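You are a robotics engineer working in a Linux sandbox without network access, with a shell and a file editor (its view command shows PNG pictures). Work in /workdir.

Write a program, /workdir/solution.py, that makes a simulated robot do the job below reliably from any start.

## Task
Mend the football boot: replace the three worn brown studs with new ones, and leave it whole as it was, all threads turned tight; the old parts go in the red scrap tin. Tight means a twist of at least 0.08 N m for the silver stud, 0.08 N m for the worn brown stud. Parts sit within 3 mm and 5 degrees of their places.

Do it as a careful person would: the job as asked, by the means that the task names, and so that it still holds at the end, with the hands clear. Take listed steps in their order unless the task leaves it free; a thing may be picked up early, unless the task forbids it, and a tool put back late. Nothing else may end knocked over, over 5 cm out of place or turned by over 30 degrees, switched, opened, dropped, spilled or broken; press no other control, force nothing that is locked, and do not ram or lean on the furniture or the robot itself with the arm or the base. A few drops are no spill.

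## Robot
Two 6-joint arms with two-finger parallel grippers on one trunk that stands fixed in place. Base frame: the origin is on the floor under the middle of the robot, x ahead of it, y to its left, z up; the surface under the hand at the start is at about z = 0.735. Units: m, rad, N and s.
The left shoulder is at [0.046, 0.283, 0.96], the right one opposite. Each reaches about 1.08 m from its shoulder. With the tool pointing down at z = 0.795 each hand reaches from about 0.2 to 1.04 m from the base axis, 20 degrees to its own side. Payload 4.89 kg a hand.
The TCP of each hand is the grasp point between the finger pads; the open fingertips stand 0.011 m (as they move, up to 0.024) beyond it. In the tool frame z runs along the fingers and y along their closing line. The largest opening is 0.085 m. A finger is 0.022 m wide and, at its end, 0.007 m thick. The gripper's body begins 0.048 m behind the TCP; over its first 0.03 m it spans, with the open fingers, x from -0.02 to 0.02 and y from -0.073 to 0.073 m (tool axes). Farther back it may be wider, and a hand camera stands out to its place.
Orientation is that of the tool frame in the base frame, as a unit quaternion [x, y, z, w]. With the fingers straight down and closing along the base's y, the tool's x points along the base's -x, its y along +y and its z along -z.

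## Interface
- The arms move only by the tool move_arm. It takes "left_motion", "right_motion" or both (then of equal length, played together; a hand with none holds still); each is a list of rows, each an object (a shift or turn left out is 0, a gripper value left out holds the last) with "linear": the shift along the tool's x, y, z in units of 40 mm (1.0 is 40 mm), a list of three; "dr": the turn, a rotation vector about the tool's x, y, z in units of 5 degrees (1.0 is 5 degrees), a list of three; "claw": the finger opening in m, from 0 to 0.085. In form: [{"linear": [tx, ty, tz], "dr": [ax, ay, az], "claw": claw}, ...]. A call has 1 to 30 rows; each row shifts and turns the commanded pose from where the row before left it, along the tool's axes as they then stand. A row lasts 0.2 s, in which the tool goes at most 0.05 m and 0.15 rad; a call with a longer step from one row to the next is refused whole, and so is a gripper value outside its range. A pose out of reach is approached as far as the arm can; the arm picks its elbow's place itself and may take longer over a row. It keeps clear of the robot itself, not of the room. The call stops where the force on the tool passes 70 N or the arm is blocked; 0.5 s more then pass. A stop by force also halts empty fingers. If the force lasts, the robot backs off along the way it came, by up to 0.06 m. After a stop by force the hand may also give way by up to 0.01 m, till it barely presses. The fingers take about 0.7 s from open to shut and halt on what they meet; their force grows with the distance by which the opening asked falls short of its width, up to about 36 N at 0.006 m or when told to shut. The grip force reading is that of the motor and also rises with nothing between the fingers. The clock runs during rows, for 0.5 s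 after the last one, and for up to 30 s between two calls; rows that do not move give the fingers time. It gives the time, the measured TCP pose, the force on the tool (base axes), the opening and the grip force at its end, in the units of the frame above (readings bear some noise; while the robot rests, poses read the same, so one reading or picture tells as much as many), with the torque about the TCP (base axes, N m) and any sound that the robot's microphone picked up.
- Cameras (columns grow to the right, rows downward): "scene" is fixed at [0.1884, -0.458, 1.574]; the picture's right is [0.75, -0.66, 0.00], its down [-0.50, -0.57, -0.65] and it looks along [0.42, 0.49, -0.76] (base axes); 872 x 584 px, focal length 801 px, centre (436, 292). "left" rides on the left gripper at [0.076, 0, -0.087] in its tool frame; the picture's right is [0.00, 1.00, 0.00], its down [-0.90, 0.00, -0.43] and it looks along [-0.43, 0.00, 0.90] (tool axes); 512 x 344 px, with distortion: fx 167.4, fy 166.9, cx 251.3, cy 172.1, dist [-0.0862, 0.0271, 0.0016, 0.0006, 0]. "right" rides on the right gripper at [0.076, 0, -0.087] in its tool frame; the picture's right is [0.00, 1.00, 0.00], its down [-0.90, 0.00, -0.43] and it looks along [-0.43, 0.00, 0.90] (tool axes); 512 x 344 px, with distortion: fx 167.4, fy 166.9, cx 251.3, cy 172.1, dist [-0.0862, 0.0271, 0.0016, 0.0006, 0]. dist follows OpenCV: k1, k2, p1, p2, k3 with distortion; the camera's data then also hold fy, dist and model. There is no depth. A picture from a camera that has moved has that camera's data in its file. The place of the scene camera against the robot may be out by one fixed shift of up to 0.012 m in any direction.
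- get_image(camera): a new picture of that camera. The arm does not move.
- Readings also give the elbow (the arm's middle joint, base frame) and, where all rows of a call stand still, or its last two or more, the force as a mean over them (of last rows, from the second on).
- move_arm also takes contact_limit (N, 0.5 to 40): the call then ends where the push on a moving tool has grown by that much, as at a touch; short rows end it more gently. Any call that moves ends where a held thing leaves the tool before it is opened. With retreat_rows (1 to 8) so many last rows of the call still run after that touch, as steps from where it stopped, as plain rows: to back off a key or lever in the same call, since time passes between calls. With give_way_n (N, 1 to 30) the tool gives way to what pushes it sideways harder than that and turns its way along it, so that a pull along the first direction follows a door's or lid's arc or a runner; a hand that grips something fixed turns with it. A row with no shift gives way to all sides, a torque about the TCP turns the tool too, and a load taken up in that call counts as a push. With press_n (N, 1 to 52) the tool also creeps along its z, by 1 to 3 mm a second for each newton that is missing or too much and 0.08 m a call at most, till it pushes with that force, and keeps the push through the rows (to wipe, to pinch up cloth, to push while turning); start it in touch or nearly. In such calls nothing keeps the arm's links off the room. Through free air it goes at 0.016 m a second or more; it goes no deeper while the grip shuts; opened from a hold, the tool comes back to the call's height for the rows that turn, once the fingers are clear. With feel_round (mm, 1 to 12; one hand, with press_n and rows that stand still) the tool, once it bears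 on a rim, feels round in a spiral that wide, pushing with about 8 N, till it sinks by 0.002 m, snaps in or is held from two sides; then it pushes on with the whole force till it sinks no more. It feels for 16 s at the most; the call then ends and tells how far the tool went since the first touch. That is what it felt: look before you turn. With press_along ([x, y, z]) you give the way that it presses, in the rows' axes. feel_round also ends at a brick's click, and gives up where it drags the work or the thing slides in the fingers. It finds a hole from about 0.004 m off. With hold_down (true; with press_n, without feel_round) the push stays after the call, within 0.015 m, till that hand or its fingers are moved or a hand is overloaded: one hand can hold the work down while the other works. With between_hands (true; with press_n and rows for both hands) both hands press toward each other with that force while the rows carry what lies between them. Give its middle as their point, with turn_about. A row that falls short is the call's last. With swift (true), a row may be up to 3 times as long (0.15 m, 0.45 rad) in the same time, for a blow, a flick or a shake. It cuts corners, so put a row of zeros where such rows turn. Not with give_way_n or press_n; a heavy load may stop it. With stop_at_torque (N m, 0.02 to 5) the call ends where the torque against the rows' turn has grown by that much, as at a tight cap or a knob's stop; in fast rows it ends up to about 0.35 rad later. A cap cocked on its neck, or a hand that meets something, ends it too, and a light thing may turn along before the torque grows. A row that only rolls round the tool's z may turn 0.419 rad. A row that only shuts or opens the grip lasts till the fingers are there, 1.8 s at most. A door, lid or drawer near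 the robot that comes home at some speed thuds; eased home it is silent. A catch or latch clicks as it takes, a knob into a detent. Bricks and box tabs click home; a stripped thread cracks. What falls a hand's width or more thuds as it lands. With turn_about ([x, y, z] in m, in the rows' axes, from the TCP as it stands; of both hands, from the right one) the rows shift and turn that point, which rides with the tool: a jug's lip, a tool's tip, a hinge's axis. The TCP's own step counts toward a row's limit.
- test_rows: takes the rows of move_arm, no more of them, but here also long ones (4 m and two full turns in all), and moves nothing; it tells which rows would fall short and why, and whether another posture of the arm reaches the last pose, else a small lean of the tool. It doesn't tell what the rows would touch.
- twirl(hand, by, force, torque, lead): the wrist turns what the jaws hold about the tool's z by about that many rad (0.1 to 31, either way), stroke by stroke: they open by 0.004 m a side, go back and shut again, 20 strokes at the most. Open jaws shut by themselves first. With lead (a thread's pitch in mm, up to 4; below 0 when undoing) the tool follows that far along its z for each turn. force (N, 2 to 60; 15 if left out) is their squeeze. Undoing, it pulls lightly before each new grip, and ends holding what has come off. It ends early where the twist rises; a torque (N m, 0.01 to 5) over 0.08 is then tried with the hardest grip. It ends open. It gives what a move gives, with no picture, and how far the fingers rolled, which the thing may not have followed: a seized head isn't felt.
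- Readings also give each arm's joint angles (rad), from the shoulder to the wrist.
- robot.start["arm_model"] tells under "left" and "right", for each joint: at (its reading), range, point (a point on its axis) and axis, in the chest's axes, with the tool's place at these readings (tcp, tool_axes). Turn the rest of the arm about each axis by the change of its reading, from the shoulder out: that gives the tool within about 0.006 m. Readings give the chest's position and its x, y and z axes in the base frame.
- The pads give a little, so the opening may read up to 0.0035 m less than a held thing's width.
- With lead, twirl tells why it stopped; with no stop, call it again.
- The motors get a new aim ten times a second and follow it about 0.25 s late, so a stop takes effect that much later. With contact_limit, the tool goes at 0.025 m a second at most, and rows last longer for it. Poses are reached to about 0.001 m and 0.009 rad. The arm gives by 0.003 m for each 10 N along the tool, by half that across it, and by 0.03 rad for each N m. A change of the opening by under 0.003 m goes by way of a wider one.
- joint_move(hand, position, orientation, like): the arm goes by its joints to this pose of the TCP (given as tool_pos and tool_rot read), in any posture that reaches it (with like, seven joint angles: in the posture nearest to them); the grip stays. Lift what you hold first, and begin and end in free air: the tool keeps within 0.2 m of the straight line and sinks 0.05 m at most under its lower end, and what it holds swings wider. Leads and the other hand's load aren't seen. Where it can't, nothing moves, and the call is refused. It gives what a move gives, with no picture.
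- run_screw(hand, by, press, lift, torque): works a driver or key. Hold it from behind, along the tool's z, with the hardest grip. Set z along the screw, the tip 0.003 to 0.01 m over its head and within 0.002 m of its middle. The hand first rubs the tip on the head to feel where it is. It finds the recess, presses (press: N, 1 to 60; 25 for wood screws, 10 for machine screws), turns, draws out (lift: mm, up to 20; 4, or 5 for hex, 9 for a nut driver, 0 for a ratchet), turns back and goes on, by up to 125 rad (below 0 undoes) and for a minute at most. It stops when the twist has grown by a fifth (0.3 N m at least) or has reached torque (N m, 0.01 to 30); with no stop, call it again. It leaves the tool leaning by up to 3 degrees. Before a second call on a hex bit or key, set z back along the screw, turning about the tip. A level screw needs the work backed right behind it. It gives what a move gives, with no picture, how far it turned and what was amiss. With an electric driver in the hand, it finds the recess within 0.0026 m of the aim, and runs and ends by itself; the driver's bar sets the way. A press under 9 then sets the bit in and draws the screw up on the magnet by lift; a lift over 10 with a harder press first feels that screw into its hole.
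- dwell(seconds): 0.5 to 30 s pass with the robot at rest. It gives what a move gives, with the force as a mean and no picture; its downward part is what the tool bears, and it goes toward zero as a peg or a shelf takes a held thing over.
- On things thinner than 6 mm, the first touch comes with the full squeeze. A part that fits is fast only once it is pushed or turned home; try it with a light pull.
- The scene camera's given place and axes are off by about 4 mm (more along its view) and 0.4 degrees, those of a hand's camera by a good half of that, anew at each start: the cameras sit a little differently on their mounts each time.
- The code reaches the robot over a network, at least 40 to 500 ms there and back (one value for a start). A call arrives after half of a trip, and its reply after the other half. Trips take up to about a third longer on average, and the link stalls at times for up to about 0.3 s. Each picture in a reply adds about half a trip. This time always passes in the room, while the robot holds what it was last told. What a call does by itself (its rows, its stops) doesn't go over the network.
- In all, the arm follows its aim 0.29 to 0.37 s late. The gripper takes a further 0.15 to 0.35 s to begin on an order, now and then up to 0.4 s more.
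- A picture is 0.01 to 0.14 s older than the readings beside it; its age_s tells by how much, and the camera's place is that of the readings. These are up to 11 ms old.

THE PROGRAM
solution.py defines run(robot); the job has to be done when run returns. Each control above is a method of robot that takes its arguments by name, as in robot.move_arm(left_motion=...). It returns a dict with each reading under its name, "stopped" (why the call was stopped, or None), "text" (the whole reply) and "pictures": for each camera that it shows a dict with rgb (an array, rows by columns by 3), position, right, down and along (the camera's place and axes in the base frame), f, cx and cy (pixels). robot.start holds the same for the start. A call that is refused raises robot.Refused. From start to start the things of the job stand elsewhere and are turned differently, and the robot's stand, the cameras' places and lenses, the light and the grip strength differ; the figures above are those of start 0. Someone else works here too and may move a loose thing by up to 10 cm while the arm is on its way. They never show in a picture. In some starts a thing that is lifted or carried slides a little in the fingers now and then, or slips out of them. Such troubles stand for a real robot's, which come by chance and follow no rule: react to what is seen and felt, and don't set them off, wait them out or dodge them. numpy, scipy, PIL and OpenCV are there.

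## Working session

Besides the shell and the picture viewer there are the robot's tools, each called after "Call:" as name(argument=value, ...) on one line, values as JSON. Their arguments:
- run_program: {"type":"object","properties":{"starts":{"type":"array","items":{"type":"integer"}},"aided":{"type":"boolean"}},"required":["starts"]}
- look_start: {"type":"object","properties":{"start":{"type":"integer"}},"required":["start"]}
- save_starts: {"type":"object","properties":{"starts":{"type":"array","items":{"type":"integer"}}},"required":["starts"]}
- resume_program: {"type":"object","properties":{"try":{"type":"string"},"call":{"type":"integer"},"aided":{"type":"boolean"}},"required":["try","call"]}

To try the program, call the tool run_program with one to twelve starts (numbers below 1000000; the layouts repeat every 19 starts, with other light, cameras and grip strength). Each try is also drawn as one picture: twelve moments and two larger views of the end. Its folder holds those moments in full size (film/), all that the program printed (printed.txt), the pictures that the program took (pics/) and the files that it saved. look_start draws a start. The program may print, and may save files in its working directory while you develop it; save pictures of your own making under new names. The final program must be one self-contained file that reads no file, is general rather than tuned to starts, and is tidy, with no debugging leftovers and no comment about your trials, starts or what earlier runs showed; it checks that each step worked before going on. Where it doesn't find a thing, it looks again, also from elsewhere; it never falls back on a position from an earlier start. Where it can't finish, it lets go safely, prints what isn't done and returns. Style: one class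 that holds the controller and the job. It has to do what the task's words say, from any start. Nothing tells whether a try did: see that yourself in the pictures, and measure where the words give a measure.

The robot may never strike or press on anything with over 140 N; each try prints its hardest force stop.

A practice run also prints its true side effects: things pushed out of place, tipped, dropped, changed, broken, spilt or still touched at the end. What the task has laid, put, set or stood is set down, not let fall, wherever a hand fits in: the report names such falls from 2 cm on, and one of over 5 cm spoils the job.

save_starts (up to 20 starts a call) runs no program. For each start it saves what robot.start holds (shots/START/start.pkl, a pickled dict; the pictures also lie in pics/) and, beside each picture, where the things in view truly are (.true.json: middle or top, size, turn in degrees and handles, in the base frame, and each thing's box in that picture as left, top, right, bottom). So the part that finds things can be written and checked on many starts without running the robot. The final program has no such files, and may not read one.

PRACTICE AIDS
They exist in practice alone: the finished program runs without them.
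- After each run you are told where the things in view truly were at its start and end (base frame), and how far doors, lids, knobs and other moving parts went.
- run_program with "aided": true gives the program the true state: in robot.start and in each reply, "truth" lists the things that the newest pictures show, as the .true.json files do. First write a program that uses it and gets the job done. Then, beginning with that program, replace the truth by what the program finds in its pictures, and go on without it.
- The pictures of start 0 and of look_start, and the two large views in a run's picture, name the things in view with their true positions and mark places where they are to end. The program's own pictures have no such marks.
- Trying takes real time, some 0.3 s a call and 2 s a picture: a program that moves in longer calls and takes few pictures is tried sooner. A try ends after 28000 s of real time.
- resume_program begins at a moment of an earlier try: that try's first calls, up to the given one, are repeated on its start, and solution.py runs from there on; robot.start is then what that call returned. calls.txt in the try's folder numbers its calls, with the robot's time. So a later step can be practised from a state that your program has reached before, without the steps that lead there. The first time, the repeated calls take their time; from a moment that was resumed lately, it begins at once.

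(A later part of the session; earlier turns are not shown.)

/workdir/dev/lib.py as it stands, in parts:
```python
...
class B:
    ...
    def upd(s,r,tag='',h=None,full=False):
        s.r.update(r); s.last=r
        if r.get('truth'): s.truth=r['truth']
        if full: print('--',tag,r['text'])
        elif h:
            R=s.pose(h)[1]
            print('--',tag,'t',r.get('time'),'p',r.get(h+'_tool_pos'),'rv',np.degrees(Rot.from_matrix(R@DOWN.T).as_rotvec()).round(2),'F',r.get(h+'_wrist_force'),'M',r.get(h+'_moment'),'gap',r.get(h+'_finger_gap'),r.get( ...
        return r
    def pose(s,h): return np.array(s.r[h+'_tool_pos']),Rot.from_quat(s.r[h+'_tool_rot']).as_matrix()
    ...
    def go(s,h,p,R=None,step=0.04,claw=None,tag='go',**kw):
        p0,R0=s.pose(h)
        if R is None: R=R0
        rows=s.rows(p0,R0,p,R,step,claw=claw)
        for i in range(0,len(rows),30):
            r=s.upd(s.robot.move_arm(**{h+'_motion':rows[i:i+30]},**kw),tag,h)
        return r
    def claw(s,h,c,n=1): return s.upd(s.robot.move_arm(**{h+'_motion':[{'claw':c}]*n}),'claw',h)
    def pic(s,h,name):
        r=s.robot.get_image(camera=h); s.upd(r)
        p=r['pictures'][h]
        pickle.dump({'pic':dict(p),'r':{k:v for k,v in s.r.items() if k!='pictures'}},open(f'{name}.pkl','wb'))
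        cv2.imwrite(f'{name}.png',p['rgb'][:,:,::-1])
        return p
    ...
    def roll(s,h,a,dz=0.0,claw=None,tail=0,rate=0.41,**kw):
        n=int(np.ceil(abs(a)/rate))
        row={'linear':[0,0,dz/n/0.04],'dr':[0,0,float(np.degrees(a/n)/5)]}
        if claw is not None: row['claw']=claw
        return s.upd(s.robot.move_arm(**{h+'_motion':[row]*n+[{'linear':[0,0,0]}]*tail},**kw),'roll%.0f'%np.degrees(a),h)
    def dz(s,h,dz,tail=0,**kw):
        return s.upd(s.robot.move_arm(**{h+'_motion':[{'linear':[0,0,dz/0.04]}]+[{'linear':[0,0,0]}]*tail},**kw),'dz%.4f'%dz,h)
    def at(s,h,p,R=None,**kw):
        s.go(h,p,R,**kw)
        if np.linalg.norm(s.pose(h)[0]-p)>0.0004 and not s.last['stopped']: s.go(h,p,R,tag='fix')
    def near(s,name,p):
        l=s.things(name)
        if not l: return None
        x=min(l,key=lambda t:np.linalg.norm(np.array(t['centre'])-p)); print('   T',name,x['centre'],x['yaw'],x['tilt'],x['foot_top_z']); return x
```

View /workdir/dev/m.png

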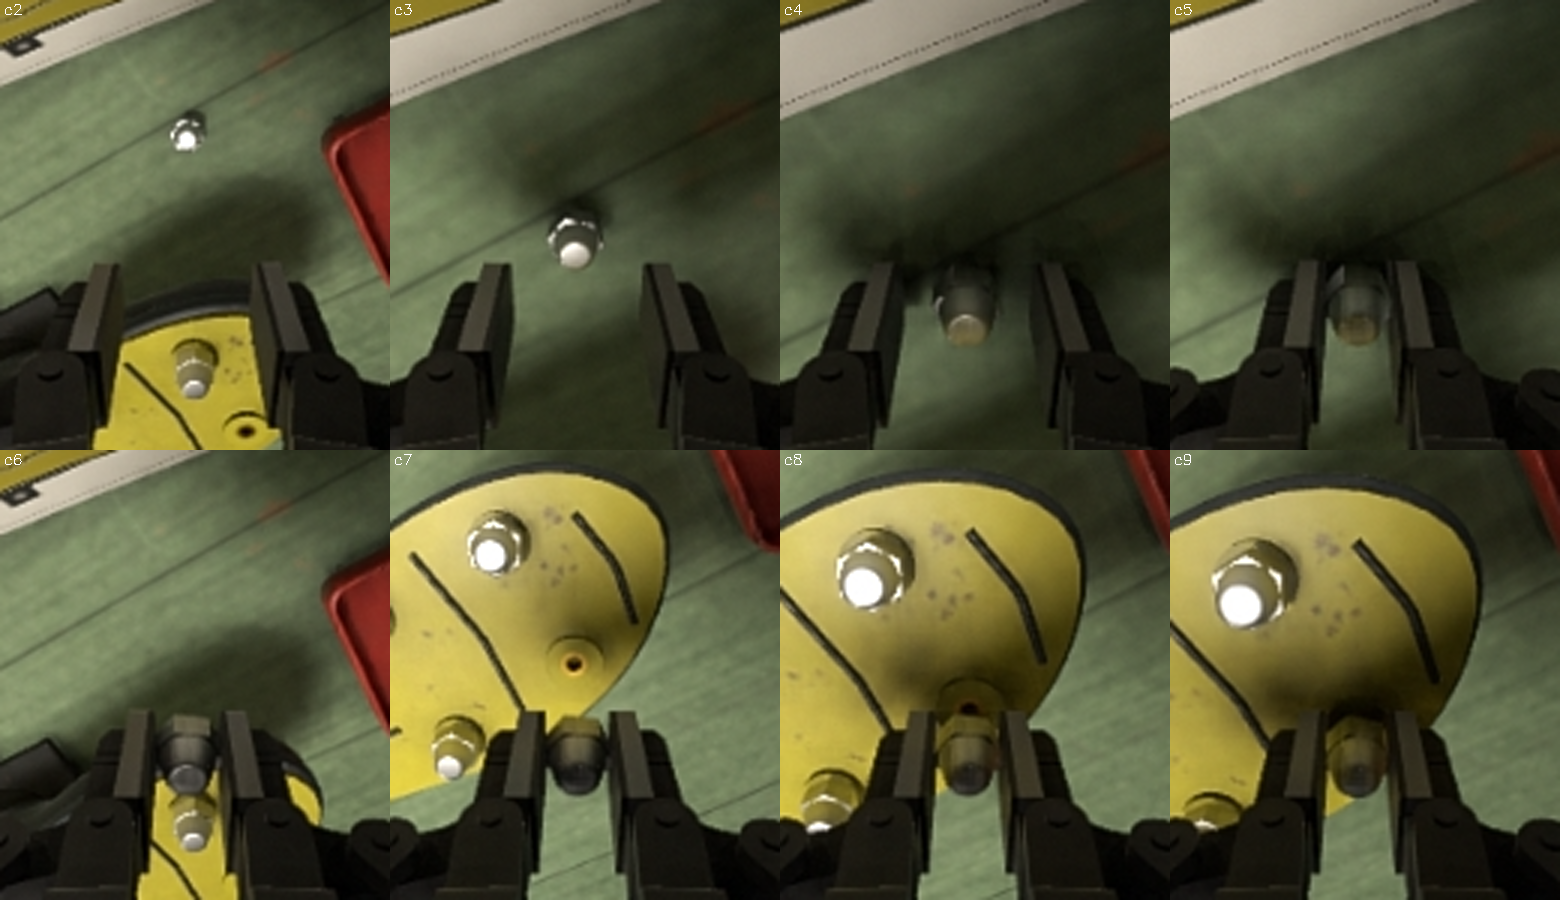

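```bash
cd /workdir && cat > dev/e4.py <<'E'
def run(robot):
    b=B(robot); h='right'; D=np.radians; S='silver stud'
    P=np.array([0.556,-0.13,0.86])
    print(b.r["right joints allow a turn about the tool's z of"] if "right joints allow a turn about the tool's z of" in b.r else None)
    b.dz(h,0.0012,tail=3); b.near(S,P)
    b.roll(h,D(120),dz=0.0003,tail=3); b.near(S,P)
    b.roll(h,D(150),dz=0.0003,tail=3); b.near(S,P)
    r=b.dz(h,-0.0025,tail=3); b.near(S,P)
    b.dz(h,0.0015)
    for k in range(9):
        t=time.time()
        n=13;a=300
        back={'dr':[0,0,-a/n/5]}; fw={'dr':[0,0,a/n/5],'linear':[0,0,0.00067/n/0.04]}
        b.upd(robot.move_arm(right_motion=[{'claw':0.025}]+[back]*n+[{'claw':0.0}]),'back',h)
        r=b.upd(robot.move_arm(right_motion=[fw]*n,stop_at_torque=0.1),'fw',h); b.near(S,P)
        print('real',time.time()-t)
        if r['stopped']: print(r['stopped']); break
    for k in range(14):
        r=b.roll(h,D(6),tail=3); b.near(S,P)
        if 'sound' in r: print(r['text'])
E
cat dev/lib.py dev/e4.py > solution.py
```

```text
(no output)
```

Call:
resume_program(try="006_start0", call=90, aided=true)

```text
start 0: the program ran to its end; ended at 272 s after 29 calls; force stops 0; side effects: boot stud is still touched; picture: runs/007_start0/film.png
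truly, at the start (base frame, m): silver stud middle [0.519, 0.054, 0.746], turned -129.0 degrees; silver stud middle [0.599, 0.048, 0.853], turned -90.0 degrees; silver stud middle [0.549, -0.074, 0.853], turned -90.0 degrees; silver stud middle [0.599, 0.106, 0.746], turned -164.0 degrees; silver stud middle [0.669, -0.163, 0.746], turned -68.0 degrees; silver stud middle [0.606, -0.13, 0.853], turned -90.0 degrees; worn brown stud middle [0.557, 0.048, 0.849], turned -90.0 degrees; worn brown stud middle [0.607, -0.074, 0.849], turned -90.0 degrees; worn brown stud middle [0.556, -0.13, 0.849], turned -90.0 degrees; scrap tin top [0.578, -0.263, 0.739], turned -90.0 degrees; stud holder middle [0.578, 0.142, 0.745], turned -90.0 degrees; red lace middle [0.57, 0.312, 0.745]; red lace tip middle [0.565, 0.322, 0.738], turned -91.0 degrees; red scrap tin middle [0.578, -0.263, 0.749], turned -90.0 degrees; lacing chart middle [0.888, 0.452, 0.87], turned -90.0 degrees; leaflet middle [0.841, -0.08, 0.868], turned -100.0 degrees
truly, at the end (base frame, m): silver stud middle [0.519, 0.054, 0.746], turned -129.0 degrees; silver stud middle [0.599, 0.048, 0.853], turned -90.0 degrees; silver stud middle [0.549, -0.074, 0.853], turned -90.0 degrees; silver stud middle [0.599, 0.106, 0.746], turned -164.0 degrees; silver stud middle [0.556, -0.13, 0.854], turned 1.0 degrees; silver stud middle [0.606, -0.13, 0.853], turned -90.0 degrees; worn brown stud middle [0.557, 0.048, 0.849], turned -90.0 degrees; worn brown stud middle [0.607, -0.074, 0.849], turned -90.0 degrees; worn brown stud middle [0.577, -0.274, 0.747], turned 30.0 degrees; scrap tin top [0.578, -0.264, 0.739], turned -90.0 degrees; red scrap tin middle [0.578, -0.264, 0.749], turned -90.0 degrees; leaflet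 middle [0.841, -0.08, 0.868], turned -100.0 degrees; stud holder middle [0.578, 0.142, 0.745], turned -90.0 degrees; red lace middle [0.57, 0.312, 0.745]; red lace tip middle [0.565, 0.322, 0.738], turned -91.0 degrees; lacing chart middle [0.888, 0.452, 0.87], turned -90.0 degrees
, -0.1301, 0.8713] rv [0.   0.34 6.31] F [0.5, 0.4, -0.3] M [0.0, 0.01, 0.03] gap 0.0163 35.5  [] [0.04, -0.15, 0.32]
   T silver stud [0.556, -0.13, 0.854] 66.0 0 [0.843, 0.865]
-- roll6 t 253.9 p [0.5555, -0.13, 0.8713] rv [0.   0.34 0.57] F [-0.3, -0.6, -0.3] M [-0.01, 0.0, 0.01] gap 0.0163 36.0  [] [0.07, 0.23, -0.14]
   T silver stud [0.556, -0.13, 0.854] 61.0 0 [0.843, 0.865]
-- roll6 t 255.7 p [0.5556, -0.13, 0.8713] rv [ 0.    0.34 -5.62] F [-0.3, -0.5, -0.2] M [-0.01, 0.0, 0.0] gap 0.0163 36.1  [] [0.29, 0.46, 0.28]
   T silver stud [0.556, -0.13, 0.854] 54.0 0 [0.843, 0.865]
-- roll6 t 257.4 p [0.5556, -0.1299, 0.8713] rv [  0.     0.34 -11.48] F [0.1, 0.3, -1.0] M [-0.02, 0.01, 0.02] gap 0.0163 36.1  [] [-0.11, 0.18, 0.31]
   T silver stud [0.556, -0.13, 0.854] 49.0 0 [0.843, 0.865]
-- roll6 t 259.1 p [0.5556, -0.1299, 0.8713] rv [  0.12   0.23 -17.61] F [-0.1, 0.7, -0.7] M [0.03, 0.0, 0.02] gap 0.0163 35.5  [] [0.11, 0.11, 0.48]
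   T silver stud [0.556, -0.13, 0.854] 42.0 0 [0.843, 0.865]
-- roll6 t 260.9 p [0.5556, -0.1298, 0.8713] rv [  0.     0.23 -23.54] F [-0.4, 0.8, -1.1] M [-0.02, 0.0, 0.0] gap 0.0163 35.8  [] [-0.03, 0.0, 0.09]
   T silver stud [0.556, -0.13, 0.854] 37.0 0 [0.843, 0.865]
-- roll6 t 262.6 p [0.5556, -0.1298, 0.8713] rv [  0.     0.23 -29.55] F [0.0, -0.2, -0.5] M [-0.02, -0.04, 0.0] gap 0.0163 36.2  [] [-0.04, 0.02, -0.07]
   T silver stud [0.556, -0.13, 0.854] 31.0 0 [0.843, 0.865]
-- roll6 t 264.3 p [0.5556, -0.1297, 0.8713] rv [  0.12   0.23 -35.38] F [-0.2, 0.3, -0.1] M [0.0, 0.0, 0.02] gap 0.0163 36.0  [] [0.19, -0.14, -0.16]
   T silver stud [0.556, -0.13, 0.854] 25.0 0 [0.843, 0.865]
-- roll6 t 266.0 p [0.5556, -0.1297, 0.8713] rv [  0.     0.23 -41.47] F [-0.3, -0.5, 0.3] M [-0.02, 0.0, 0.01] gap 0.0163 36.2  [] [-0.12, 0.13, 0.12]
   T silver stud [0.556, -0.13, 0.854] 19.0 0 [0.843, 0.865]
-- roll6 t 268.1 p [0.5556, -0.1297, 0.8713] rv [  0.     0.12 -47.54] F [-0.3, -0.4, -0.3] M [0.04, -0.05, 0.0] gap 0.0163 35.6  [] [-0.21, -0.02, 0.1]
   T silver stud [0.556, -0.13, 0.854] 13.0 0 [0.843, 0.865]
-- roll6 t 269.9 p [0.5556, -0.1297, 0.8713] rv [  0.     0.24 -53.75] F [2.8, 3.1, -0.2] M [-0.01, 0.04, 0.02] gap 0.0163 35.6  [] [2.11, 2.23, 0.2]
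   T silver stud [0.556, -0.13, 0.854] 7.0 0 [0.843, 0.865]
-- roll6 t 271.7 p [0.5556, -0.1297, 0.8713] rv [  0.12   0.12 -59.49] F [1.0, 1.8, 0.2] M [0.03, 0.04, 0.03] gap 0.0163 35.8  [] [2.67, 2.52, 0.17]
   T silver stud [0.556, -0.13, 0.854] 1.0 0 [0.843, 0.865]
```

```bash
cd /workdir; cut -c1-190 runs/007_start0/printed.txt | head -42; tail -1 runs/007_start0/calls.txt
```

```text
None
-- dz0.0012 t 194.5 p [0.5564, -0.1302, 0.8753] rv [ -0.16   0.   149.87] F [-0.4, -0.3, 2.4] M [0.01, 0.01, 0.0] gap 0.0163 35.9  [] [-0.4, -0.27, 2.22]
   T silver stud [0.556, -0.13, 0.858] -92.0 0 [0.846, 0.869]
-- roll120 t 197.2 p [0.5556, -0.1302, 0.875] rv [ 0.23  0.23 30.02] F [-2.5, 2.3, 1.0] M [0.02, 0.02, -0.04] gap 0.0163 35.7  [] [-1.69, 1.19, 0.31]
   T silver stud [0.556, -0.13, 0.857] 150.0 0 [0.846, 0.869]
-- roll150 t 200.2 p [0.5562, -0.1295, 0.8745] rv [  -0.    -0.  -120.1] F [0.7, -0.3, 0.1] M [0.07, 0.01, -0.01] gap 0.0163 36.3  [] [0.17, 0.45, -0.19]
   T silver stud [0.556, -0.13, 0.857] 0.0 0 [0.846, 0.868]
-- dz-0.0025 t 201.9 p [0.5561, -0.1295, 0.8745] rv [   0.14   -0.28 -120.1 ] F [-0.1, -0.4, -6.6] M [0.03, -0.03, 0.04] gap 0.0163 35.6  [] [0.36, 0.4, -5.17]
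   T silver stud [0.556, -0.13, 0.857] 0.0 0 [0.846, 0.868]
-- dz0.0015 t 203.1 p [0.5561, -0.1295, 0.8745] rv [   0.14   -0.28 -120.1 ] F [0.0, -0.6, -3.5] M [0.03, 0.01, 0.02] gap 0.0163 35.7  [] 
-- back t 208.2 p [0.5564, -0.1301, 0.8757] rv [  -0.36   -0.18 -179.77] F [0.1, 2.1, -0.2] M [0.06, 0.0, 0.0] gap 0.0163 35.9  [] 
-- fw t 211.8 p [0.5562, -0.1299, 0.875] rv [  -0.14    0.14 -120.1 ] F [-1.2, 0.4, 3.1] M [0.03, 0.0, 0.01] gap 0.0163 35.6  [] 
   T silver stud [0.556, -0.13, 0.856] 60.0 0 [0.845, 0.868]
real 12.261915445327759
-- back t 217.1 p [0.5561, -0.13, 0.8745] rv [  0.18   0.36 179.88] F [-0.3, 0.2, 1.0] M [-0.04, -0.01, 0.02] gap 0.0163 35.8  [] 
-- fw t 220.6 p [0.556, -0.1299, 0.8737] rv [  -0.28    0.14 -120.1 ] F [0.2, -1.0, 2.5] M [0.0, -0.01, 0.01] gap 0.0163 36.3  [] 
   T silver stud [0.556, -0.13, 0.856] 120.0 0 [0.844, 0.867]
real 13.141125440597534
-- back t 225.8 p [0.5564, -0.1298, 0.8732] rv [  0.     0.36 179.77] F [-0.1, -1.0, 0.0] M [0.01, 0.02, -0.01] gap 0.0163 35.8  [] 
-- fw t 229.4 p [0.5562, -0.1297, 0.8725] rv [  -0.14    0.14 -120.25] F [0.0, 1.1, 2.6] M [-0.01, -0.03, 0.03] gap 0.0163 36.0  [] 
   T silver stud [0.556, -0.13, 0.855] -180.0 0 [0.844, 0.866]
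real 14.253136396408081
-- back t 234.8 p [0.5566, -0.1301, 0.8718] rv [  0.54   0.18 179.88] F [0.0, -0.6, 0.0] M [0.01, 0.04, 0.0] gap 0.0163 35.8  [] 
-- fw t 238.3 p [0.5564, -0.1298, 0.8713] rv [  -0.14    0.28 -120.25] F [-0.5, 0.6, 3.9] M [-0.05, 0.01, 0.04] gap 0.0163 35.9  [] 
   T silver stud [0.556, -0.13, 0.854] -120.0 0 [0.843, 0.866]
real 14.912906646728516
-- back t 243.5 p [0.5569, -0.1301, 0.8714] rv [  -0.18   -0.18 -179.89] F [-0.7, 1.0, 2.8] M [0.04, -0.04, -0.01] gap 0.0163 36.1  [] 
-- fw t 247.0 p [0.5556, -0.1302, 0.8713] rv [-0.12  0.35 23.79] F [0.0, 0.0, -1.4] M [-0.06, -0.03, -0.02] gap 0.0163 35.6 stopped in row 8 (right hand): the torque grew by the amount asked
   T silver stud [0.556, -0.13, 0.854] 84.0 0 [0.843, 0.865]
real 16.14480686187744
stopped in row 8 (right hand): the torque grew by the amount asked; the commanded pose is now the measured one
-- roll6 t 248.8 p [0.5556, -0.1301, 0.8713] rv [ 0.    0.35 18.42] F [-0.1, -0.2, 0.9] M [0.03, 0.01, 0.01] gap 0.0163 35.2  [] [0.32, -0.04, 0.57]
   T silver stud [0.556, -0.13, 0.854] 79.0 0 [0.843, 0.865]
-- roll6 t 250.5 p [0.5555, -0.1301, 0.8713] rv [ 0.    0.34 12.52] F [-0.6, 0.7, 0.7] M [0.01, -0.01, -0.01] gap 0.0163 35.9  [] [-0.01, -0.02, 0.29]
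   T silver stud [0.556, -0.13, 0.854] 73.0 0 [0.843, 0.865]
-- roll6 t 252.2 p [0.5555, -0.1301, 0.8713] rv [0.   0.34 6.31] F [0.5, 0.4, -0.3] M [0.0, 0.01, 0.03] gap 0.0163 35.5  [] [0.04, -0.15, 0.32]
   T silver stud [0.556, -0.13, 0.854] 66.0 0 [0.843, 0.865]
-- roll6 t 253.9 p [0.5555, -0.13, 0.8713] rv [0.   0.34 0.57] F [-0.3, -0.6, -0.3] M [-0.01, 0.0, 0.01] gap 0.0163 36.0  [] [0.07, 0.23, -0.14]
   T silver stud [0.556, -0.13, 0.854] 61.0 0 [0.843, 0.865]
-- roll6 t 255.7 p [0.5556, -0.13, 0.8713] rv [ 0.    0.34 -5.62] F [-0.3, -0.5, -0.2] M [-0.01, 0.0, 0.0] gap 0.0163 36.1  [] [0.29, 0.46, 0.28]
   T silver stud [0.556, -0.13, 0.854] 54.0 0 [0.843, 0.865]
-- roll6 t 257.4 p [0.5556, -0.1299, 0.8713] rv [  0.     0.34 -11.48] F [0.1, 0.3, -1.0] M [-0.02, 0.01, 0.02] gap 0.0163 36.1  [] [-0.11, 0.18, 0.31]
119 271.7 s move_arm
```

```bash
cd /workdir && cat > dev/e5.py <<'E'
def run(robot):
    b=B(robot); h='right'; D=np.radians; S='silver stud'
    P=np.array([0.556,-0.13,0.86])
    print(robot.test_rows(right_motion=[{'linear':[0,0,-1]}])['text'])
    print(robot.dwell(seconds=0.5)['text'][-600:])
    def back(a):
        n=13
        b.upd(robot.move_arm(right_motion=[{'claw':0.025}]+[{'dr':[0,0,-a/n/5]}]*n+[{'claw':0.0}]),'back',h)
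    back(240)
    b.roll(h,D(300),dz=0.0004,rate=0.2,stop_at_torque=0.15); b.near(S,P)
    if not b.last['stopped']:
        back(300)
        b.roll(h,D(180),dz=0.0002,rate=0.1,stop_at_torque=0.15); b.near(S,P)
    for k in range(16):
        r=b.roll(h,D(4),tail=0); b.near(S,P)
        if 'sound' in r['text']: print(r['text'])
E
cat dev/lib.py dev/e5.py > solution.py
```

```text
(no output)
```

Call:
resume_program(try="007_start0", call=119, aided=true)

```text
start 0: the program crashed; ended at 284 s after 6 calls; force stops 0; side effects: boot stud is still touched; picture: runs/008_start0/film.png
truly, at the start (base frame, m): silver stud middle [0.519, 0.054, 0.746], turned -129.0 degrees; silver stud middle [0.599, 0.048, 0.853], turned -90.0 degrees; silver stud middle [0.549, -0.074, 0.853], turned -90.0 degrees; silver stud middle [0.599, 0.106, 0.746], turned -164.0 degrees; silver stud middle [0.669, -0.163, 0.746], turned -68.0 degrees; silver stud middle [0.606, -0.13, 0.853], turned -90.0 degrees; worn brown stud middle [0.557, 0.048, 0.849], turned -90.0 degrees; worn brown stud middle [0.607, -0.074, 0.849], turned -90.0 degrees; worn brown stud middle [0.556, -0.13, 0.849], turned -90.0 degrees; scrap tin top [0.578, -0.263, 0.739], turned -90.0 degrees; stud holder middle [0.578, 0.142, 0.745], turned -90.0 degrees; red lace middle [0.57, 0.312, 0.745]; red lace tip middle [0.565, 0.322, 0.738], turned -91.0 degrees; red scrap tin middle [0.578, -0.263, 0.749], turned -90.0 degrees; lacing chart middle [0.888, 0.452, 0.87], turned -90.0 degrees; leaflet middle [0.841, -0.08, 0.868], turned -100.0 degrees
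truly, at the end (base frame, m): silver stud middle [0.519, 0.054, 0.746], turned -129.0 degrees; silver stud middle [0.599, 0.048, 0.853], turned -90.0 degrees; silver stud middle [0.549, -0.074, 0.853], turned -90.0 degrees; silver stud middle [0.599, 0.106, 0.746], turned -164.0 degrees; silver stud middle [0.556, -0.13, 0.855], turned 140.0 degrees; silver stud middle [0.606, -0.13, 0.853], turned -90.0 degrees; worn brown stud middle [0.557, 0.048, 0.849], turned -90.0 degrees; worn brown stud middle [0.607, -0.074, 0.849], turned -90.0 degrees; worn brown stud middle [0.577, -0.274, 0.747], turned 30.0 degrees; scrap tin top [0.578, -0.264, 0.739], turned -90.0 degrees; red scrap tin middle [0.578, -0.264, 0.749], turned -90.0 degrees; leaflet middle [0.841, -0.08, 0.868], turned -100.0 degrees; stud holder middle [0.578, 0.142, 0.745], turned -90.0 degrees; red lace middle [0.57, 0.312, 0.745]; red lace tip middle [0.565, 0.322, 0.738], turned -91.0 degrees; lacing chart middle [0.888, 0.452, 0.87], turned -90.0 degrees
every row is in reach
: 0.0851
left_grip_force: 0.0
left_joint angles: [0.103, 0.272, 0.0, 1.515, 1.785, 1.571, 0.103]
left_elbow: [0.1757, 0.4017, 1.3709]
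right_tool_pos: [0.5573, -0.1342, 0.8698]
right_tool_rot: [0.984, 0.179, -0.003, -0.012]
right_wrist_force: [-3.0, 6.7, -0.1]
right_mean force: [-2.81, 6.38, -0.6]
right_moment: [0.14, 0.05, 0.02]
right_finger_gap: 0.026
right_grip_force: 3.5
right_joint angles: [0.274, 0.363, 0.0, 1.883, 2.243, 1.546, 3.056]
right_elbow: [0.2041, -0.3717, 1.3579]
chest position: [-0.0, 0.0002, 0.9601]
chest axes: [[1.0, 0.0, 0.0001], [0.0, 1.0, -0.0002], [-0.0001, 0.0002, 1.0]]
-- back t 270.4 p [0.5552, -0.1362, 0.8712] rv [ 1.12 -0.37 80.59] F [-10.1, -0.7, 5.1] M [0.0, -0.04, 0.07] gap 0.018 35.4  [] 
-- roll300 t 277.0 p [0.558, -0.1302, 0.8714] rv [   0.32    2.59 -159.59] F [0.5, 23.5, 2.8] M [0.15, -0.17, -0.03] gap 0.016 35.9  ['right hand out of reach, approached as far as the arm can: row 22 (row 22: joint 6 at its end (1 is at the shoulder); short by 0.001 m and 0.07 rad)'] 
   T silver stud [0.556, -0.13, 0.855] -39.0 0 [0.843, 0.866]
-- back t 283.1 p [0.5609, -0.1344, 0.8711] rv [  1.19  -1.64 140.22] F [7.0, 10.6, 1.3] M [0.15, -0.06, -0.08] gap 0.016 35.8  [] 
Traceback (most recent call last):
  File "solution.py", line 73, in run
    b.roll(h,D(180),dz=0.0002,rate=0.1,stop_at_torque=0.15); b.near(S,P)
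    ~~~~~~^^^^^^^^^^^^^^^^^^^^^^^^^^^^^^^^^^^^^^^^^^^^^^^^^
  File "solution.py", line 51, in roll
    return s.upd(s.robot.move_arm(**{h+'_motion':[row]*n+[{'linear':[0,0,0]}]*tail},**kw),'roll%.0f'%np.degrees(a),h)
                 ~~~~~~~~~~~~~~~~^^^^^^^^^^^^^^^^^^^^^^^^^^^^^^^^^^^^^^^^^^^^^^^^^^^^^^^^
Refused: the rows must be a list of 1 to 30 entries
```

```bash
cd /workdir; cut -c1-190 runs/008_start0/printed.txt | grep -v '^left' | head -40; tail -1 runs/008_start0/calls.txt
```

```text
every row is in reach
: 0.0851
right_tool_pos: [0.5573, -0.1342, 0.8698]
right_tool_rot: [0.984, 0.179, -0.003, -0.012]
right_wrist_force: [-3.0, 6.7, -0.1]
right_mean force: [-2.81, 6.38, -0.6]
right_moment: [0.14, 0.05, 0.02]
right_finger_gap: 0.026
right_grip_force: 3.5
right_joint angles: [0.274, 0.363, 0.0, 1.883, 2.243, 1.546, 3.056]
right_elbow: [0.2041, -0.3717, 1.3579]
chest position: [-0.0, 0.0002, 0.9601]
chest axes: [[1.0, 0.0, 0.0001], [0.0, 1.0, -0.0002], [-0.0001, 0.0002, 1.0]]
-- back t 270.4 p [0.5552, -0.1362, 0.8712] rv [ 1.12 -0.37 80.59] F [-10.1, -0.7, 5.1] M [0.0, -0.04, 0.07] gap 0.018 35.4  [] 
-- roll300 t 277.0 p [0.558, -0.1302, 0.8714] rv [   0.32    2.59 -159.59] F [0.5, 23.5, 2.8] M [0.15, -0.17, -0.03] gap 0.016 35.9  ['right hand out of reach, approached as far as the arm c
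   T silver stud [0.556, -0.13, 0.855] -39.0 0 [0.843, 0.866]
-- back t 283.1 p [0.5609, -0.1344, 0.8711] rv [  1.19  -1.64 140.22] F [7.0, 10.6, 1.3] M [0.15, -0.06, -0.08] gap 0.016 35.8  [] 
Traceback (most recent call last):
  File "solution.py", line 73, in run
    b.roll(h,D(180),dz=0.0002,rate=0.1,stop_at_torque=0.15); b.near(S,P)
    ~~~~~~^^^^^^^^^^^^^^^^^^^^^^^^^^^^^^^^^^^^^^^^^^^^^^^^^
  File "solution.py", line 51, in roll
    return s.upd(s.robot.move_arm(**{h+'_motion':[row]*n+[{'linear':[0,0,0]}]*tail},**kw),'roll%.0f'%np.degrees(a),h)
                 ~~~~~~~~~~~~~~~~^^^^^^^^^^^^^^^^^^^^^^^^^^^^^^^^^^^^^^^^^^^^^^^^^^^^^^^^
Refused: the rows must be a list of 1 to 30 entries
124 283.1 s move_arm
```

```bash
cd /workdir && cat > dev/e5.py <<'E'
def run(robot):
    b=B(robot); h='right'; D=np.radians; S='silver stud'
    P=np.array([0.556,-0.13,0.86])
    q=lambda: b.r['right_joint angles'][6]
    def back():
        n=13; a=300 if q()>2.3 else 60*int((np.degrees(q())+172)//60)
        b.upd(robot.move_arm(right_motion=[{'claw':0.025}]+[{'dr':[0,0,-a/n/5]}]*n+[{'claw':0.0}]),'back',h)
    b.dz(h,0.0012,tail=3); b.near(S,P)
    tot=0
    for k in range(12):
        a=2.7-q(); q0=q()
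        r=b.roll(h,a,dz=a/6.28*0.0008,rate=0.3,stop_at_torque=0.15); x=b.near(S,P); tot+=q()-q0; print('total',np.degrees(tot),q())
        if r['stopped']:
            m=[robot.dwell(seconds=0.5)['right_moment'][2] for i in range(4)]; print('m',m)
            if np.mean(m)>0.04 or x['foot_top_z'][1]<0.8645: break
        if q()>2.0: back()
    if q()>1.3: back()
    for k in range(20):
        r=b.roll(h,D(4),tail=0); b.near(S,P)
        if 'sound' in r['text']: print(r['text'])
E
cat dev/lib.py dev/e5.py > solution.py
```

```text
(no output)
```

Call:
resume_program(try="006_start0", call=90, aided=true)

```text
start 0: the program ran to its end; ended at 296 s after 40 calls; force stops 0; side effects: boot stud is still touched; picture: runs/009_start0/film.png
truly, at the start (base frame, m): silver stud middle [0.519, 0.054, 0.746], turned -129.0 degrees; silver stud middle [0.599, 0.048, 0.853], turned -90.0 degrees; silver stud middle [0.549, -0.074, 0.853], turned -90.0 degrees; silver stud middle [0.599, 0.106, 0.746], turned -164.0 degrees; silver stud middle [0.669, -0.163, 0.746], turned -68.0 degrees; silver stud middle [0.606, -0.13, 0.853], turned -90.0 degrees; worn brown stud middle [0.557, 0.048, 0.849], turned -90.0 degrees; worn brown stud middle [0.607, -0.074, 0.849], turned -90.0 degrees; worn brown stud middle [0.556, -0.13, 0.849], turned -90.0 degrees; scrap tin top [0.578, -0.263, 0.739], turned -90.0 degrees; stud holder middle [0.578, 0.142, 0.745], turned -90.0 degrees; red lace middle [0.57, 0.312, 0.745]; red lace tip middle [0.565, 0.322, 0.738], turned -91.0 degrees; red scrap tin middle [0.578, -0.263, 0.749], turned -90.0 degrees; lacing chart middle [0.888, 0.452, 0.87], turned -90.0 degrees; leaflet middle [0.841, -0.08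, 0.868], turned -100.0 degrees
truly, at the end (base frame, m): silver stud middle [0.519, 0.054, 0.746], turned -129.0 degrees; silver stud middle [0.599, 0.048, 0.853], turned -90.0 degrees; silver stud middle [0.549, -0.074, 0.853], turned -90.0 degrees; silver stud middle [0.599, 0.106, 0.746], turned -164.0 degrees; silver stud middle [0.556, -0.13, 0.853], turned -75.0 degrees; silver stud middle [0.606, -0.13, 0.853], turned -90.0 degrees; worn brown stud middle [0.557, 0.048, 0.849], turned -90.0 degrees; worn brown stud middle [0.607, -0.074, 0.849], turned -90.0 degrees; worn brown stud middle [0.577, -0.274, 0.747], turned 30.0 degrees; scrap tin top [0.578, -0.264, 0.739], turned -90.0 degrees; red scrap tin middle [0.578, -0.264, 0.749], turned -90.0 degrees; leaflet middle [0.841, -0.08, 0.868], turned -100.0 degrees; stud holder middle [0.578, 0.142, 0.745], turned -90.0 degrees; red lace middle [0.57, 0.312, 0.745]; red lace tip middle [0.565, 0.322, 0.738], turned -91.0 degrees; lacing chart middle [0.888, 0.452, 0.87], turned -90.0 degrees
0.864]
-- roll4 t 281.9 p [0.556, -0.1299, 0.8747] rv [ 0.12 -0.12 70.72] F [0.6, 0.5, -0.5] M [-0.01, -0.02, 0.11] gap 0.0186 36.2  [] 
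   T silver stud [0.556, -0.13, 0.853] -75.0 0 [0.842, 0.864]
-- roll4 t 283.0 p [0.556, -0.1299, 0.8747] rv [ 0.12 -0.24 66.59] F [0.7, 0.4, 0.8] M [-0.02, -0.02, 0.09] gap 0.018 36.1  [] 
   T silver stud [0.556, -0.13, 0.853] -75.0 0 [0.842, 0.864]
-- roll4 t 284.1 p [0.556, -0.1299, 0.8747] rv [ 0.12 -0.12 62.58] F [-0.2, -0.6, -0.8] M [0.0, -0.02, 0.06] gap 0.018 35.6  [] 
   T silver stud [0.556, -0.13, 0.853] -75.0 0 [0.842, 0.864]
-- roll4 t 285.2 p [0.5561, -0.1299, 0.8747] rv [ 0.12 -0.24 58.57] F [-0.7, -0.1, -0.2] M [0.01, -0.01, 0.03] gap 0.0178 35.7  [] 
   T silver stud [0.556, -0.13, 0.853] -75.0 0 [0.842, 0.864]
-- roll4 t 286.3 p [0.5561, -0.1299, 0.8747] rv [ 0.12 -0.24 54.26] F [-0.7, 0.3, 0.9] M [-0.01, 0.01, -0.06] gap 0.0173 35.8  [] 
   T silver stud [0.556, -0.13, 0.853] -75.0 0 [0.842, 0.864]
-- roll4 t 287.4 p [0.5561, -0.1299, 0.8747] rv [ 0.12 -0.12 50.16] F [-0.6, 0.2, -0.2] M [-0.01, 0.01, -0.09] gap 0.0171 35.6  [] 
   T silver stud [0.556, -0.13, 0.853] -75.0 0 [0.842, 0.864]
-- roll4 t 288.5 p [0.5561, -0.1299, 0.8747] rv [ 0.12 -0.24 46.52] F [0.1, 0.3, 0.4] M [0.02, -0.03, 0.0] gap 0.016 35.5  [] 
   T silver stud [0.556, -0.13, 0.853] -75.0 0 [0.842, 0.864]
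-- roll4 t 289.6 p [0.5561, -0.1299, 0.8747] rv [-0.12  0.12 42.92] F [-0.1, 0.1, -0.4] M [-0.02, 0.0, 0.35] gap 0.016 36.3  [] 
   T silver stud [0.556, -0.13, 0.853] -75.0 0 [0.842, 0.864]
-- roll4 t 290.9 p [0.5562, -0.1298, 0.8747] rv [-0.12  0.12 39.15] F [0.7, -0.8, 0.5] M [0.02, -0.02, 0.47] gap 0.0169 35.9  [] 
   T silver stud [0.556, -0.13, 0.853] -75.0 0 [0.842, 0.864]
-- roll4 t 291.9 p [0.5557, -0.1302, 0.8747] rv [ 0.    0.   34.91] F [-0.1, -0.4, 0.0] M [0.02, -0.05, 0.43] gap 0.0171 35.8  [] 
   T silver stud [0.556, -0.13, 0.853] -75.0 0 [0.842, 0.864]
-- roll4 t 293.1 p [0.5557, -0.1301, 0.8747] rv [ 0.    0.   30.96] F [-0.8, -0.2, -0.7] M [-0.02, 0.0, 0.36] gap 0.0179 35.4  [] 
   T silver stud [0.556, -0.13, 0.853] -75.0 0 [0.842, 0.864]
-- roll4 t 294.3 p [0.5557, -0.1301, 0.8747] rv [-0.12  0.   26.82] F [-0.5, 0.2, -0.7] M [0.01, 0.01, 0.33] gap 0.018 36.4  [] 
   T silver stud [0.556, -0.13, 0.853] -75.0 0 [0.842, 0.864]
-- roll4 t 295.4 p [0.5557, -0.1301, 0.8747] rv [-0.12  0.   22.73] F [0.7, -0.3, 0.3] M [-0.01, 0.0, 0.28] gap 0.018 35.5  [] 
   T silver stud [0.556, -0.13, 0.853] -75.0 0 [0.842, 0.864]
```

```bash
cd /workdir; cut -c1-170 runs/009_start0/printed.txt | head -48; tail -1 runs/009_start0/calls.txt
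```

```text
-- dz0.0012 t 194.5 p [0.5564, -0.1301, 0.8752] rv [ -0.16   0.   149.87] F [-0.4, -0.3, 3.3] M [0.0, 0.0, -0.01] gap 0.016 35.5  [] [-0.28, -0.4, 2.01]
   T silver stud [0.556, -0.13, 0.858] -92.0 0 [0.846, 0.869]
-- roll288 t 198.8 p [0.5564, -0.1296, 0.8746] rv [  -0.3     0.15 -137.91] F [0.4, -0.8, 0.6] M [0.01, 0.01, 0.05] gap 0.016 35.9  [] 
   T silver stud [0.556, -0.13, 0.857] -18.0 0 [0.846, 0.868]
total 287.68210893518636 2.7
-- back t 203.9 p [0.5561, -0.1299, 0.8748] rv [  0.     0.33 162.17] F [-0.7, -2.3, -0.6] M [-0.05, -0.01, 0.02] gap 0.016 35.9  [] 
-- roll300 t 208.4 p [0.5561, -0.1299, 0.8742] rv [  -0.15    0.29 -137.44] F [0.3, 0.5, -0.3] M [-0.01, 0.01, 0.0] gap 0.016 35.8  [] 
   T silver stud [0.556, -0.13, 0.856] 43.0 0 [0.845, 0.868]
total 587.0525568910415 2.691
-- back t 213.5 p [0.5563, -0.1301, 0.8746] rv [  0.16   0.16 162.75] F [0.2, 0.7, -0.7] M [-0.01, -0.03, 0.0] gap 0.016 36.5  [] 
-- roll301 t 218.0 p [0.5563, -0.1298, 0.8739] rv [  -0.15    0.3  -138.16] F [0.3, 0.2, 0.2] M [0.02, -0.01, 0.0] gap 0.016 36.2  [] 
   T silver stud [0.556, -0.13, 0.856] 102.0 0 [0.844, 0.867]
total 887.7408077756975 2.702
-- back t 223.3 p [0.556, -0.13, 0.8749] rv [  0.16   0.16 161.94] F [-0.8, -0.9, -0.1] M [-0.01, 0.0, -0.01] gap 0.016 35.4  [] 
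-- roll300 t 227.8 p [0.5561, -0.13, 0.8743] rv [  -0.      0.15 -137.55] F [0.1, -0.4, 0.0] M [0.06, -0.01, 0.02] gap 0.016 35.6  [] 
   T silver stud [0.556, -0.13, 0.855] 163.0 0 [0.844, 0.866]
total 1187.2258472905787 2.695
-- back t 233.2 p [0.5566, -0.1301, 0.8744] rv [  0.16   0.16 162.39] F [0.1, 0.5, 0.3] M [0.0, -0.04, -0.02] gap 0.016 35.8  [] 
-- roll300 t 238.6 p [0.5566, -0.1297, 0.8738] rv [  -0.3     0.15 -137.91] F [-0.1, 1.2, -2.6] M [0.06, -0.09, -0.05] gap 0.016 36.0  [] 
   T silver stud [0.556, -0.13, 0.854] -138.0 0 [0.843, 0.866]
total 1487.5130277186433 2.7
-- back t 244.6 p [0.5564, -0.13, 0.8759] rv [  0.16   0.33 162.17] F [0.1, -0.2, 1.8] M [-0.02, -0.02, 0.02] gap 0.016 35.8  [] 
-- roll300 t 249.2 p [0.5562, -0.1299, 0.8753] rv [  -0.15    0.3  -137.8 ] F [-1.3, 1.7, 3.6] M [0.04, 0.03, 0.04] gap 0.016 35.5  [] 
   T silver stud [0.556, -0.13, 0.854] -78.0 0 [0.842, 0.865]
total 1787.2272503515767 2.697
-- back t 254.3 p [0.5562, -0.13, 0.8745] rv [  0.33   0.33 162.05] F [-0.2, -0.2, 0.3] M [-0.02, -0.03, 0.01] gap 0.016 36.4  [] 
-- roll300 t 259.8 p [0.5563, -0.1301, 0.874] rv [  -0.15    0.3  -137.55] F [0.1, 0.2, 0.4] M [0.01, -0.01, -0.01] gap 0.016 35.7  [] 
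   T silver stud [0.556, -0.13, 0.853] -18.0 0 [0.842, 0.864]
total 2086.7122898664584 2.693
-- back t 265.9 p [0.5563, -0.13, 0.8749] rv [  0.16   0.16 162.62] F [-0.4, -0.7, 2.8] M [-0.02, 0.03, 0.01] gap 0.016 35.7  [] 
-- roll301 t 267.8 p [0.556, -0.13, 0.8747] rv [  0.13   0.   102.02] F [-1.0, 0.7, 0.7] M [0.01, 0.0, 0.03] gap 0.0164 35.6 stopped in row 6 (right hand): the torque gre
   T silver stud [0.556, -0.13, 0.853] -75.0 0 [0.842, 0.864]
total 2147.3312245912994 -1.487
m [0.1, 0.25, 0.22, 0.16]
-- roll4 t 273.9 p [0.556, -0.1299, 0.8747] rv [ 0.13  0.   99.24] F [-0.1, -0.2, -0.2] M [0.03, 0.01, 0.44] gap 0.017 35.7  [] 
   T silver stud [0.556, -0.13, 0.853] -75.0 0 [0.842, 0.864]
-- roll4 t 275.0 p [0.556, -0.1298, 0.8747] rv [ 0.13  0.   94.94] F [0.4, -0.9, -0.6] M [0.0, -0.01, 0.4] gap 0.0173 35.8  [] 
   T silver stud [0.556, -0.13, 0.853] -75.0 0 [0.842, 0.864]
-- roll4 t 276.2 p [0.556, -0.1297, 0.8747] rv [ 0.13  0.   90.89] F [0.9, 0.8, -0.5] M [0.03, -0.02, 0.41] gap 0.0174 35.8  [] 
   T silver stud [0.556, -0.13, 0.853] -75.0 0 [0.842, 0.864]
-- roll4 t 277.3 p [0.556, -0.1297, 0.8747] rv [ 0.13  0.   86.76] F [0.3, 0.3, 0.1] M [-0.02, 0.02, 0.36] gap 0.0182 35.9  [] 
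   T silver stud [0.556, -0.13, 0.853] -75.0 0 [0.842, 0.864]
-- roll4 t 278.5 p [0.5561, -0.1296, 0.8747] rv [ 0.13 -0.13 82.78] F [0.6, 0.8, 0.5] M [0.01, -0.02, 0.3] gap 0.0182 35.5  [] 
   T silver stud [0.556, -0.13, 0.853] -75.0 0 [0.842, 0.864]
-- roll4 t 279.6 p [0.5561, -0.1296, 0.8747] rv [ 0.12 -0.12 78.55] F [0.0, -0.4, -0.1] M [-0.02, -0.03, 0.24] gap 0.0186 35.7  [] 
   T silver stud [0.556, -0.13, 0.853] -75.0 0 [0.842, 0.864]
-- roll4 t 280.7 p [0.5561, -0.1295, 0.8747] rv [ 0.   -0.12 74.89] F [1.1, -0.3, -0.3] M [0.01, 0.0, 0.2] gap 0.0186 35.3  [] 
   T silver stud [0.556, -0.13, 0.853] -75.0 0 [0.842, 0.864]
130 295.4 s move_arm
```

```bash
cd /workdir && cat > dev/e6.py <<'E'
def run(robot):
    b=B(robot); h='right'; D=np.radians; S='silver stud'
    P=np.array([0.556,-0.13,0.86])
    b.dz(h,0.001,tail=3)
    p0,R=b.pose(h)
    for off in [(0.001,0),(0.002,0),(0,0.002),(0,-0.003),(0.005,0)]:
        print('OFF',off)
        b.dz(h,-0.005)
        b.at(h,p0+[off[0],off[1],0.004],R)
        b.go(h,p0+[off[0],off[1],-0.003],R,step=0.001,contact_limit=2); b.near(S,P)
        b.dz(h,0.0015,tail=3); b.near(S,P)
    b.dz(h,-0.005)
    b.at(h,p0+[0.003,0,0.002],R)
    t=time.time()
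    r=b.upd(robot.move_arm(right_motion=[{'linear':[0,0,0]}]*3,press_n=6,feel_round=4),'feel',h); b.near(S,P); print(time.time()-t, r['stopped'])
    b.pic(h,'d0')
    b.claw(h,0.024); b.near(S,P); b.pic(h,'d1')
    b.upd(robot.dwell(seconds=3),'dw',h); b.near(S,P)
E
cat dev/lib.py dev/e6.py > solution.py
```

```text
(no output)
```

Call:
resume_program(try="006_start0", call=90, aided=true)

```text
start 0: the program ran to its end; ended at 242 s after 34 calls; force stops 0; side effects: none; picture: runs/010_start0/film.png
truly, at the start (base frame, m): silver stud middle [0.519, 0.054, 0.746], turned -129.0 degrees; silver stud middle [0.599, 0.048, 0.853], turned -90.0 degrees; silver stud middle [0.549, -0.074, 0.853], turned -90.0 degrees; silver stud middle [0.599, 0.106, 0.746], turned -164.0 degrees; silver stud middle [0.669, -0.163, 0.746], turned -68.0 degrees; silver stud middle [0.606, -0.13, 0.853], turned -90.0 degrees; worn brown stud middle [0.557, 0.048, 0.849], turned -90.0 degrees; worn brown stud middle [0.607, -0.074, 0.849], turned -90.0 degrees; worn brown stud middle [0.556, -0.13, 0.849], turned -90.0 degrees; scrap tin top [0.578, -0.263, 0.739], turned -90.0 degrees; stud holder middle [0.578, 0.142, 0.745], turned -90.0 degrees; red lace middle [0.57, 0.312, 0.745]; red lace tip middle [0.565, 0.322, 0.738], turned -91.0 degrees; red scrap tin middle [0.578, -0.263, 0.749], turned -90.0 degrees; lacing chart middle [0.888, 0.452, 0.87], turned -90.0 degrees; leaflet middle [0.841, -0.08, 0.868], turned -100.0 degrees
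truly, at the end (base frame, m): silver stud middle [0.519, 0.054, 0.746], turned -129.0 degrees; silver stud middle [0.599, 0.048, 0.853], turned -90.0 degrees; silver stud middle [0.549, -0.074, 0.853], turned -90.0 degrees; silver stud middle [0.599, 0.106, 0.746], turned -164.0 degrees; silver stud middle [0.556, -0.13, 0.858], turned -90.0 degrees; silver stud middle [0.606, -0.13, 0.853], turned -90.0 degrees; worn brown stud middle [0.557, 0.048, 0.849], turned -90.0 degrees; worn brown stud middle [0.607, -0.074, 0.849], turned -90.0 degrees; worn brown stud middle [0.577, -0.274, 0.747], turned 30.0 degrees; scrap tin top [0.578, -0.264, 0.739], turned -90.0 degrees; red scrap tin middle [0.578, -0.264, 0.749], turned -90.0 degrees; leaflet middle [0.841, -0.08, 0.868], turned -100.0 degrees; stud holder middle [0.578, 0.142, 0.745], turned -90.0 degrees; red lace middle [0.57, 0.312, 0.745]; red lace tip middle [0.565, 0.322, 0.738], turned -91.0 degrees; lacing chart middle [0.888, 0.452, 0.87], turned -90.0 degrees
c [] 
   T silver stud [0.556, -0.13, 0.858] -90.0 0 [0.846, 0.869]
-- dz0.0015 t 220.5 p [0.5568, -0.1308, 0.8795] rv [  0.    -0.78 149.98] F [-0.2, -1.4, 2.8] M [-0.02, -0.01, -0.01] gap 0.016 35.8  [] [-0.36, -0.21, 2.62]
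   T silver stud [0.556, -0.13, 0.858] -90.0 0 [0.846, 0.869]
OFF (0.005, 0)
-- dz-0.0050 t 221.7 p [0.5568, -0.1308, 0.8795] rv [  0.    -0.78 149.98] F [5.0, 3.7, -7.7] M [0.0, -0.08, -0.01] gap 0.016 35.8  [] 
-- go t 222.8 p [0.5571, -0.1306, 0.8796] rv [  0.47   0.16 150.09] F [-12.4, -1.6, -5.3] M [0.08, 0.2, 0.04] gap 0.016 35.6  [] 
-- fix t 223.9 p [0.5573, -0.1305, 0.8796] rv [  0.93   0.62 149.73] F [-24.1, -2.8, -2.5] M [-0.04, 0.43, 0.02] gap 0.016 35.8  [] 
-- go t 225.5 p [0.5573, -0.1306, 0.8796] rv [  1.24   0.62 149.84] F [-0.7, 0.1, -0.5] M [-0.01, 0.01, 0.03] gap 0.016 36.3 stopped in row 3 (right hand): the force on the tool changed by as muc [] 
   T silver stud [0.556, -0.13, 0.858] -90.0 0 [0.846, 0.869]
-- dz0.0015 t 227.2 p [0.5573, -0.1306, 0.8796] rv [  1.09   0.78 149.84] F [-0.9, -1.1, 4.4] M [-0.01, 0.06, 0.01] gap 0.016 35.6  [] [-1.45, -0.73, 4.29]
   T silver stud [0.556, -0.13, 0.858] -90.0 0 [0.846, 0.869]
-- dz-0.0050 t 228.3 p [0.5573, -0.1305, 0.8796] rv [  1.24   0.62 149.84] F [-2.1, -2.5, -6.6] M [-0.03, -0.03, 0.03] gap 0.016 36.1  [] 
-- go t 229.5 p [0.5572, -0.1305, 0.8796] rv [  0.62   0.31 149.87] F [-10.1, -4.8, -1.0] M [0.0, 0.24, -0.03] gap 0.016 35.8  [] 
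-- fix t 230.7 p [0.5571, -0.1305, 0.8796] rv [  0.     0.62 149.87] F [-16.0, -4.5, 5.4] M [-0.12, 0.44, 0.01] gap 0.016 35.7  [] 
-- feel t 235.3 p [0.5566, -0.1305, 0.8795] rv [ -1.55   0.16 149.84] F [-1.7, -1.6, 1.6] M [-0.02, 0.0, 0.01] gap 0.016 36.1 stopped in row 3 (right hand): it sank and bears again, or is held fro ['the right tool went since the first touch: [-0.0005, 0.0, -0.0001]'] [-0.57, -0.6, 5.42]
   T silver stud [0.556, -0.13, 0.858] -90.0 0 [0.846, 0.869]
5.4510204792022705 stopped in row 3 (right hand): it sank and bears again, or is held from two sides; the commanded pose is now the measured one
-- claw t 237.3 p [0.5566, -0.1305, 0.8794] rv [ -1.55   0.16 149.84] F [0.4, -0.3, -0.3] M [-0.02, 0.0, -0.01] gap 0.0236 0.1  [] [-0.23, -0.3, -0.01]
   T silver stud [0.556, -0.13, 0.858] -90.0 0 [0.846, 0.869]
-- dw t 241.4 p [0.5566, -0.1305, 0.8795] rv [ -1.55   0.16 149.84] F [-0.2, 0.2, -0.4] M [0.0, 0.01, 0.0] gap 0.0236 0.0  [] [0.07, 0.1, -0.03]
   T silver stud [0.556, -0.13, 0.858] -90.0 0 [0.846, 0.869]
```

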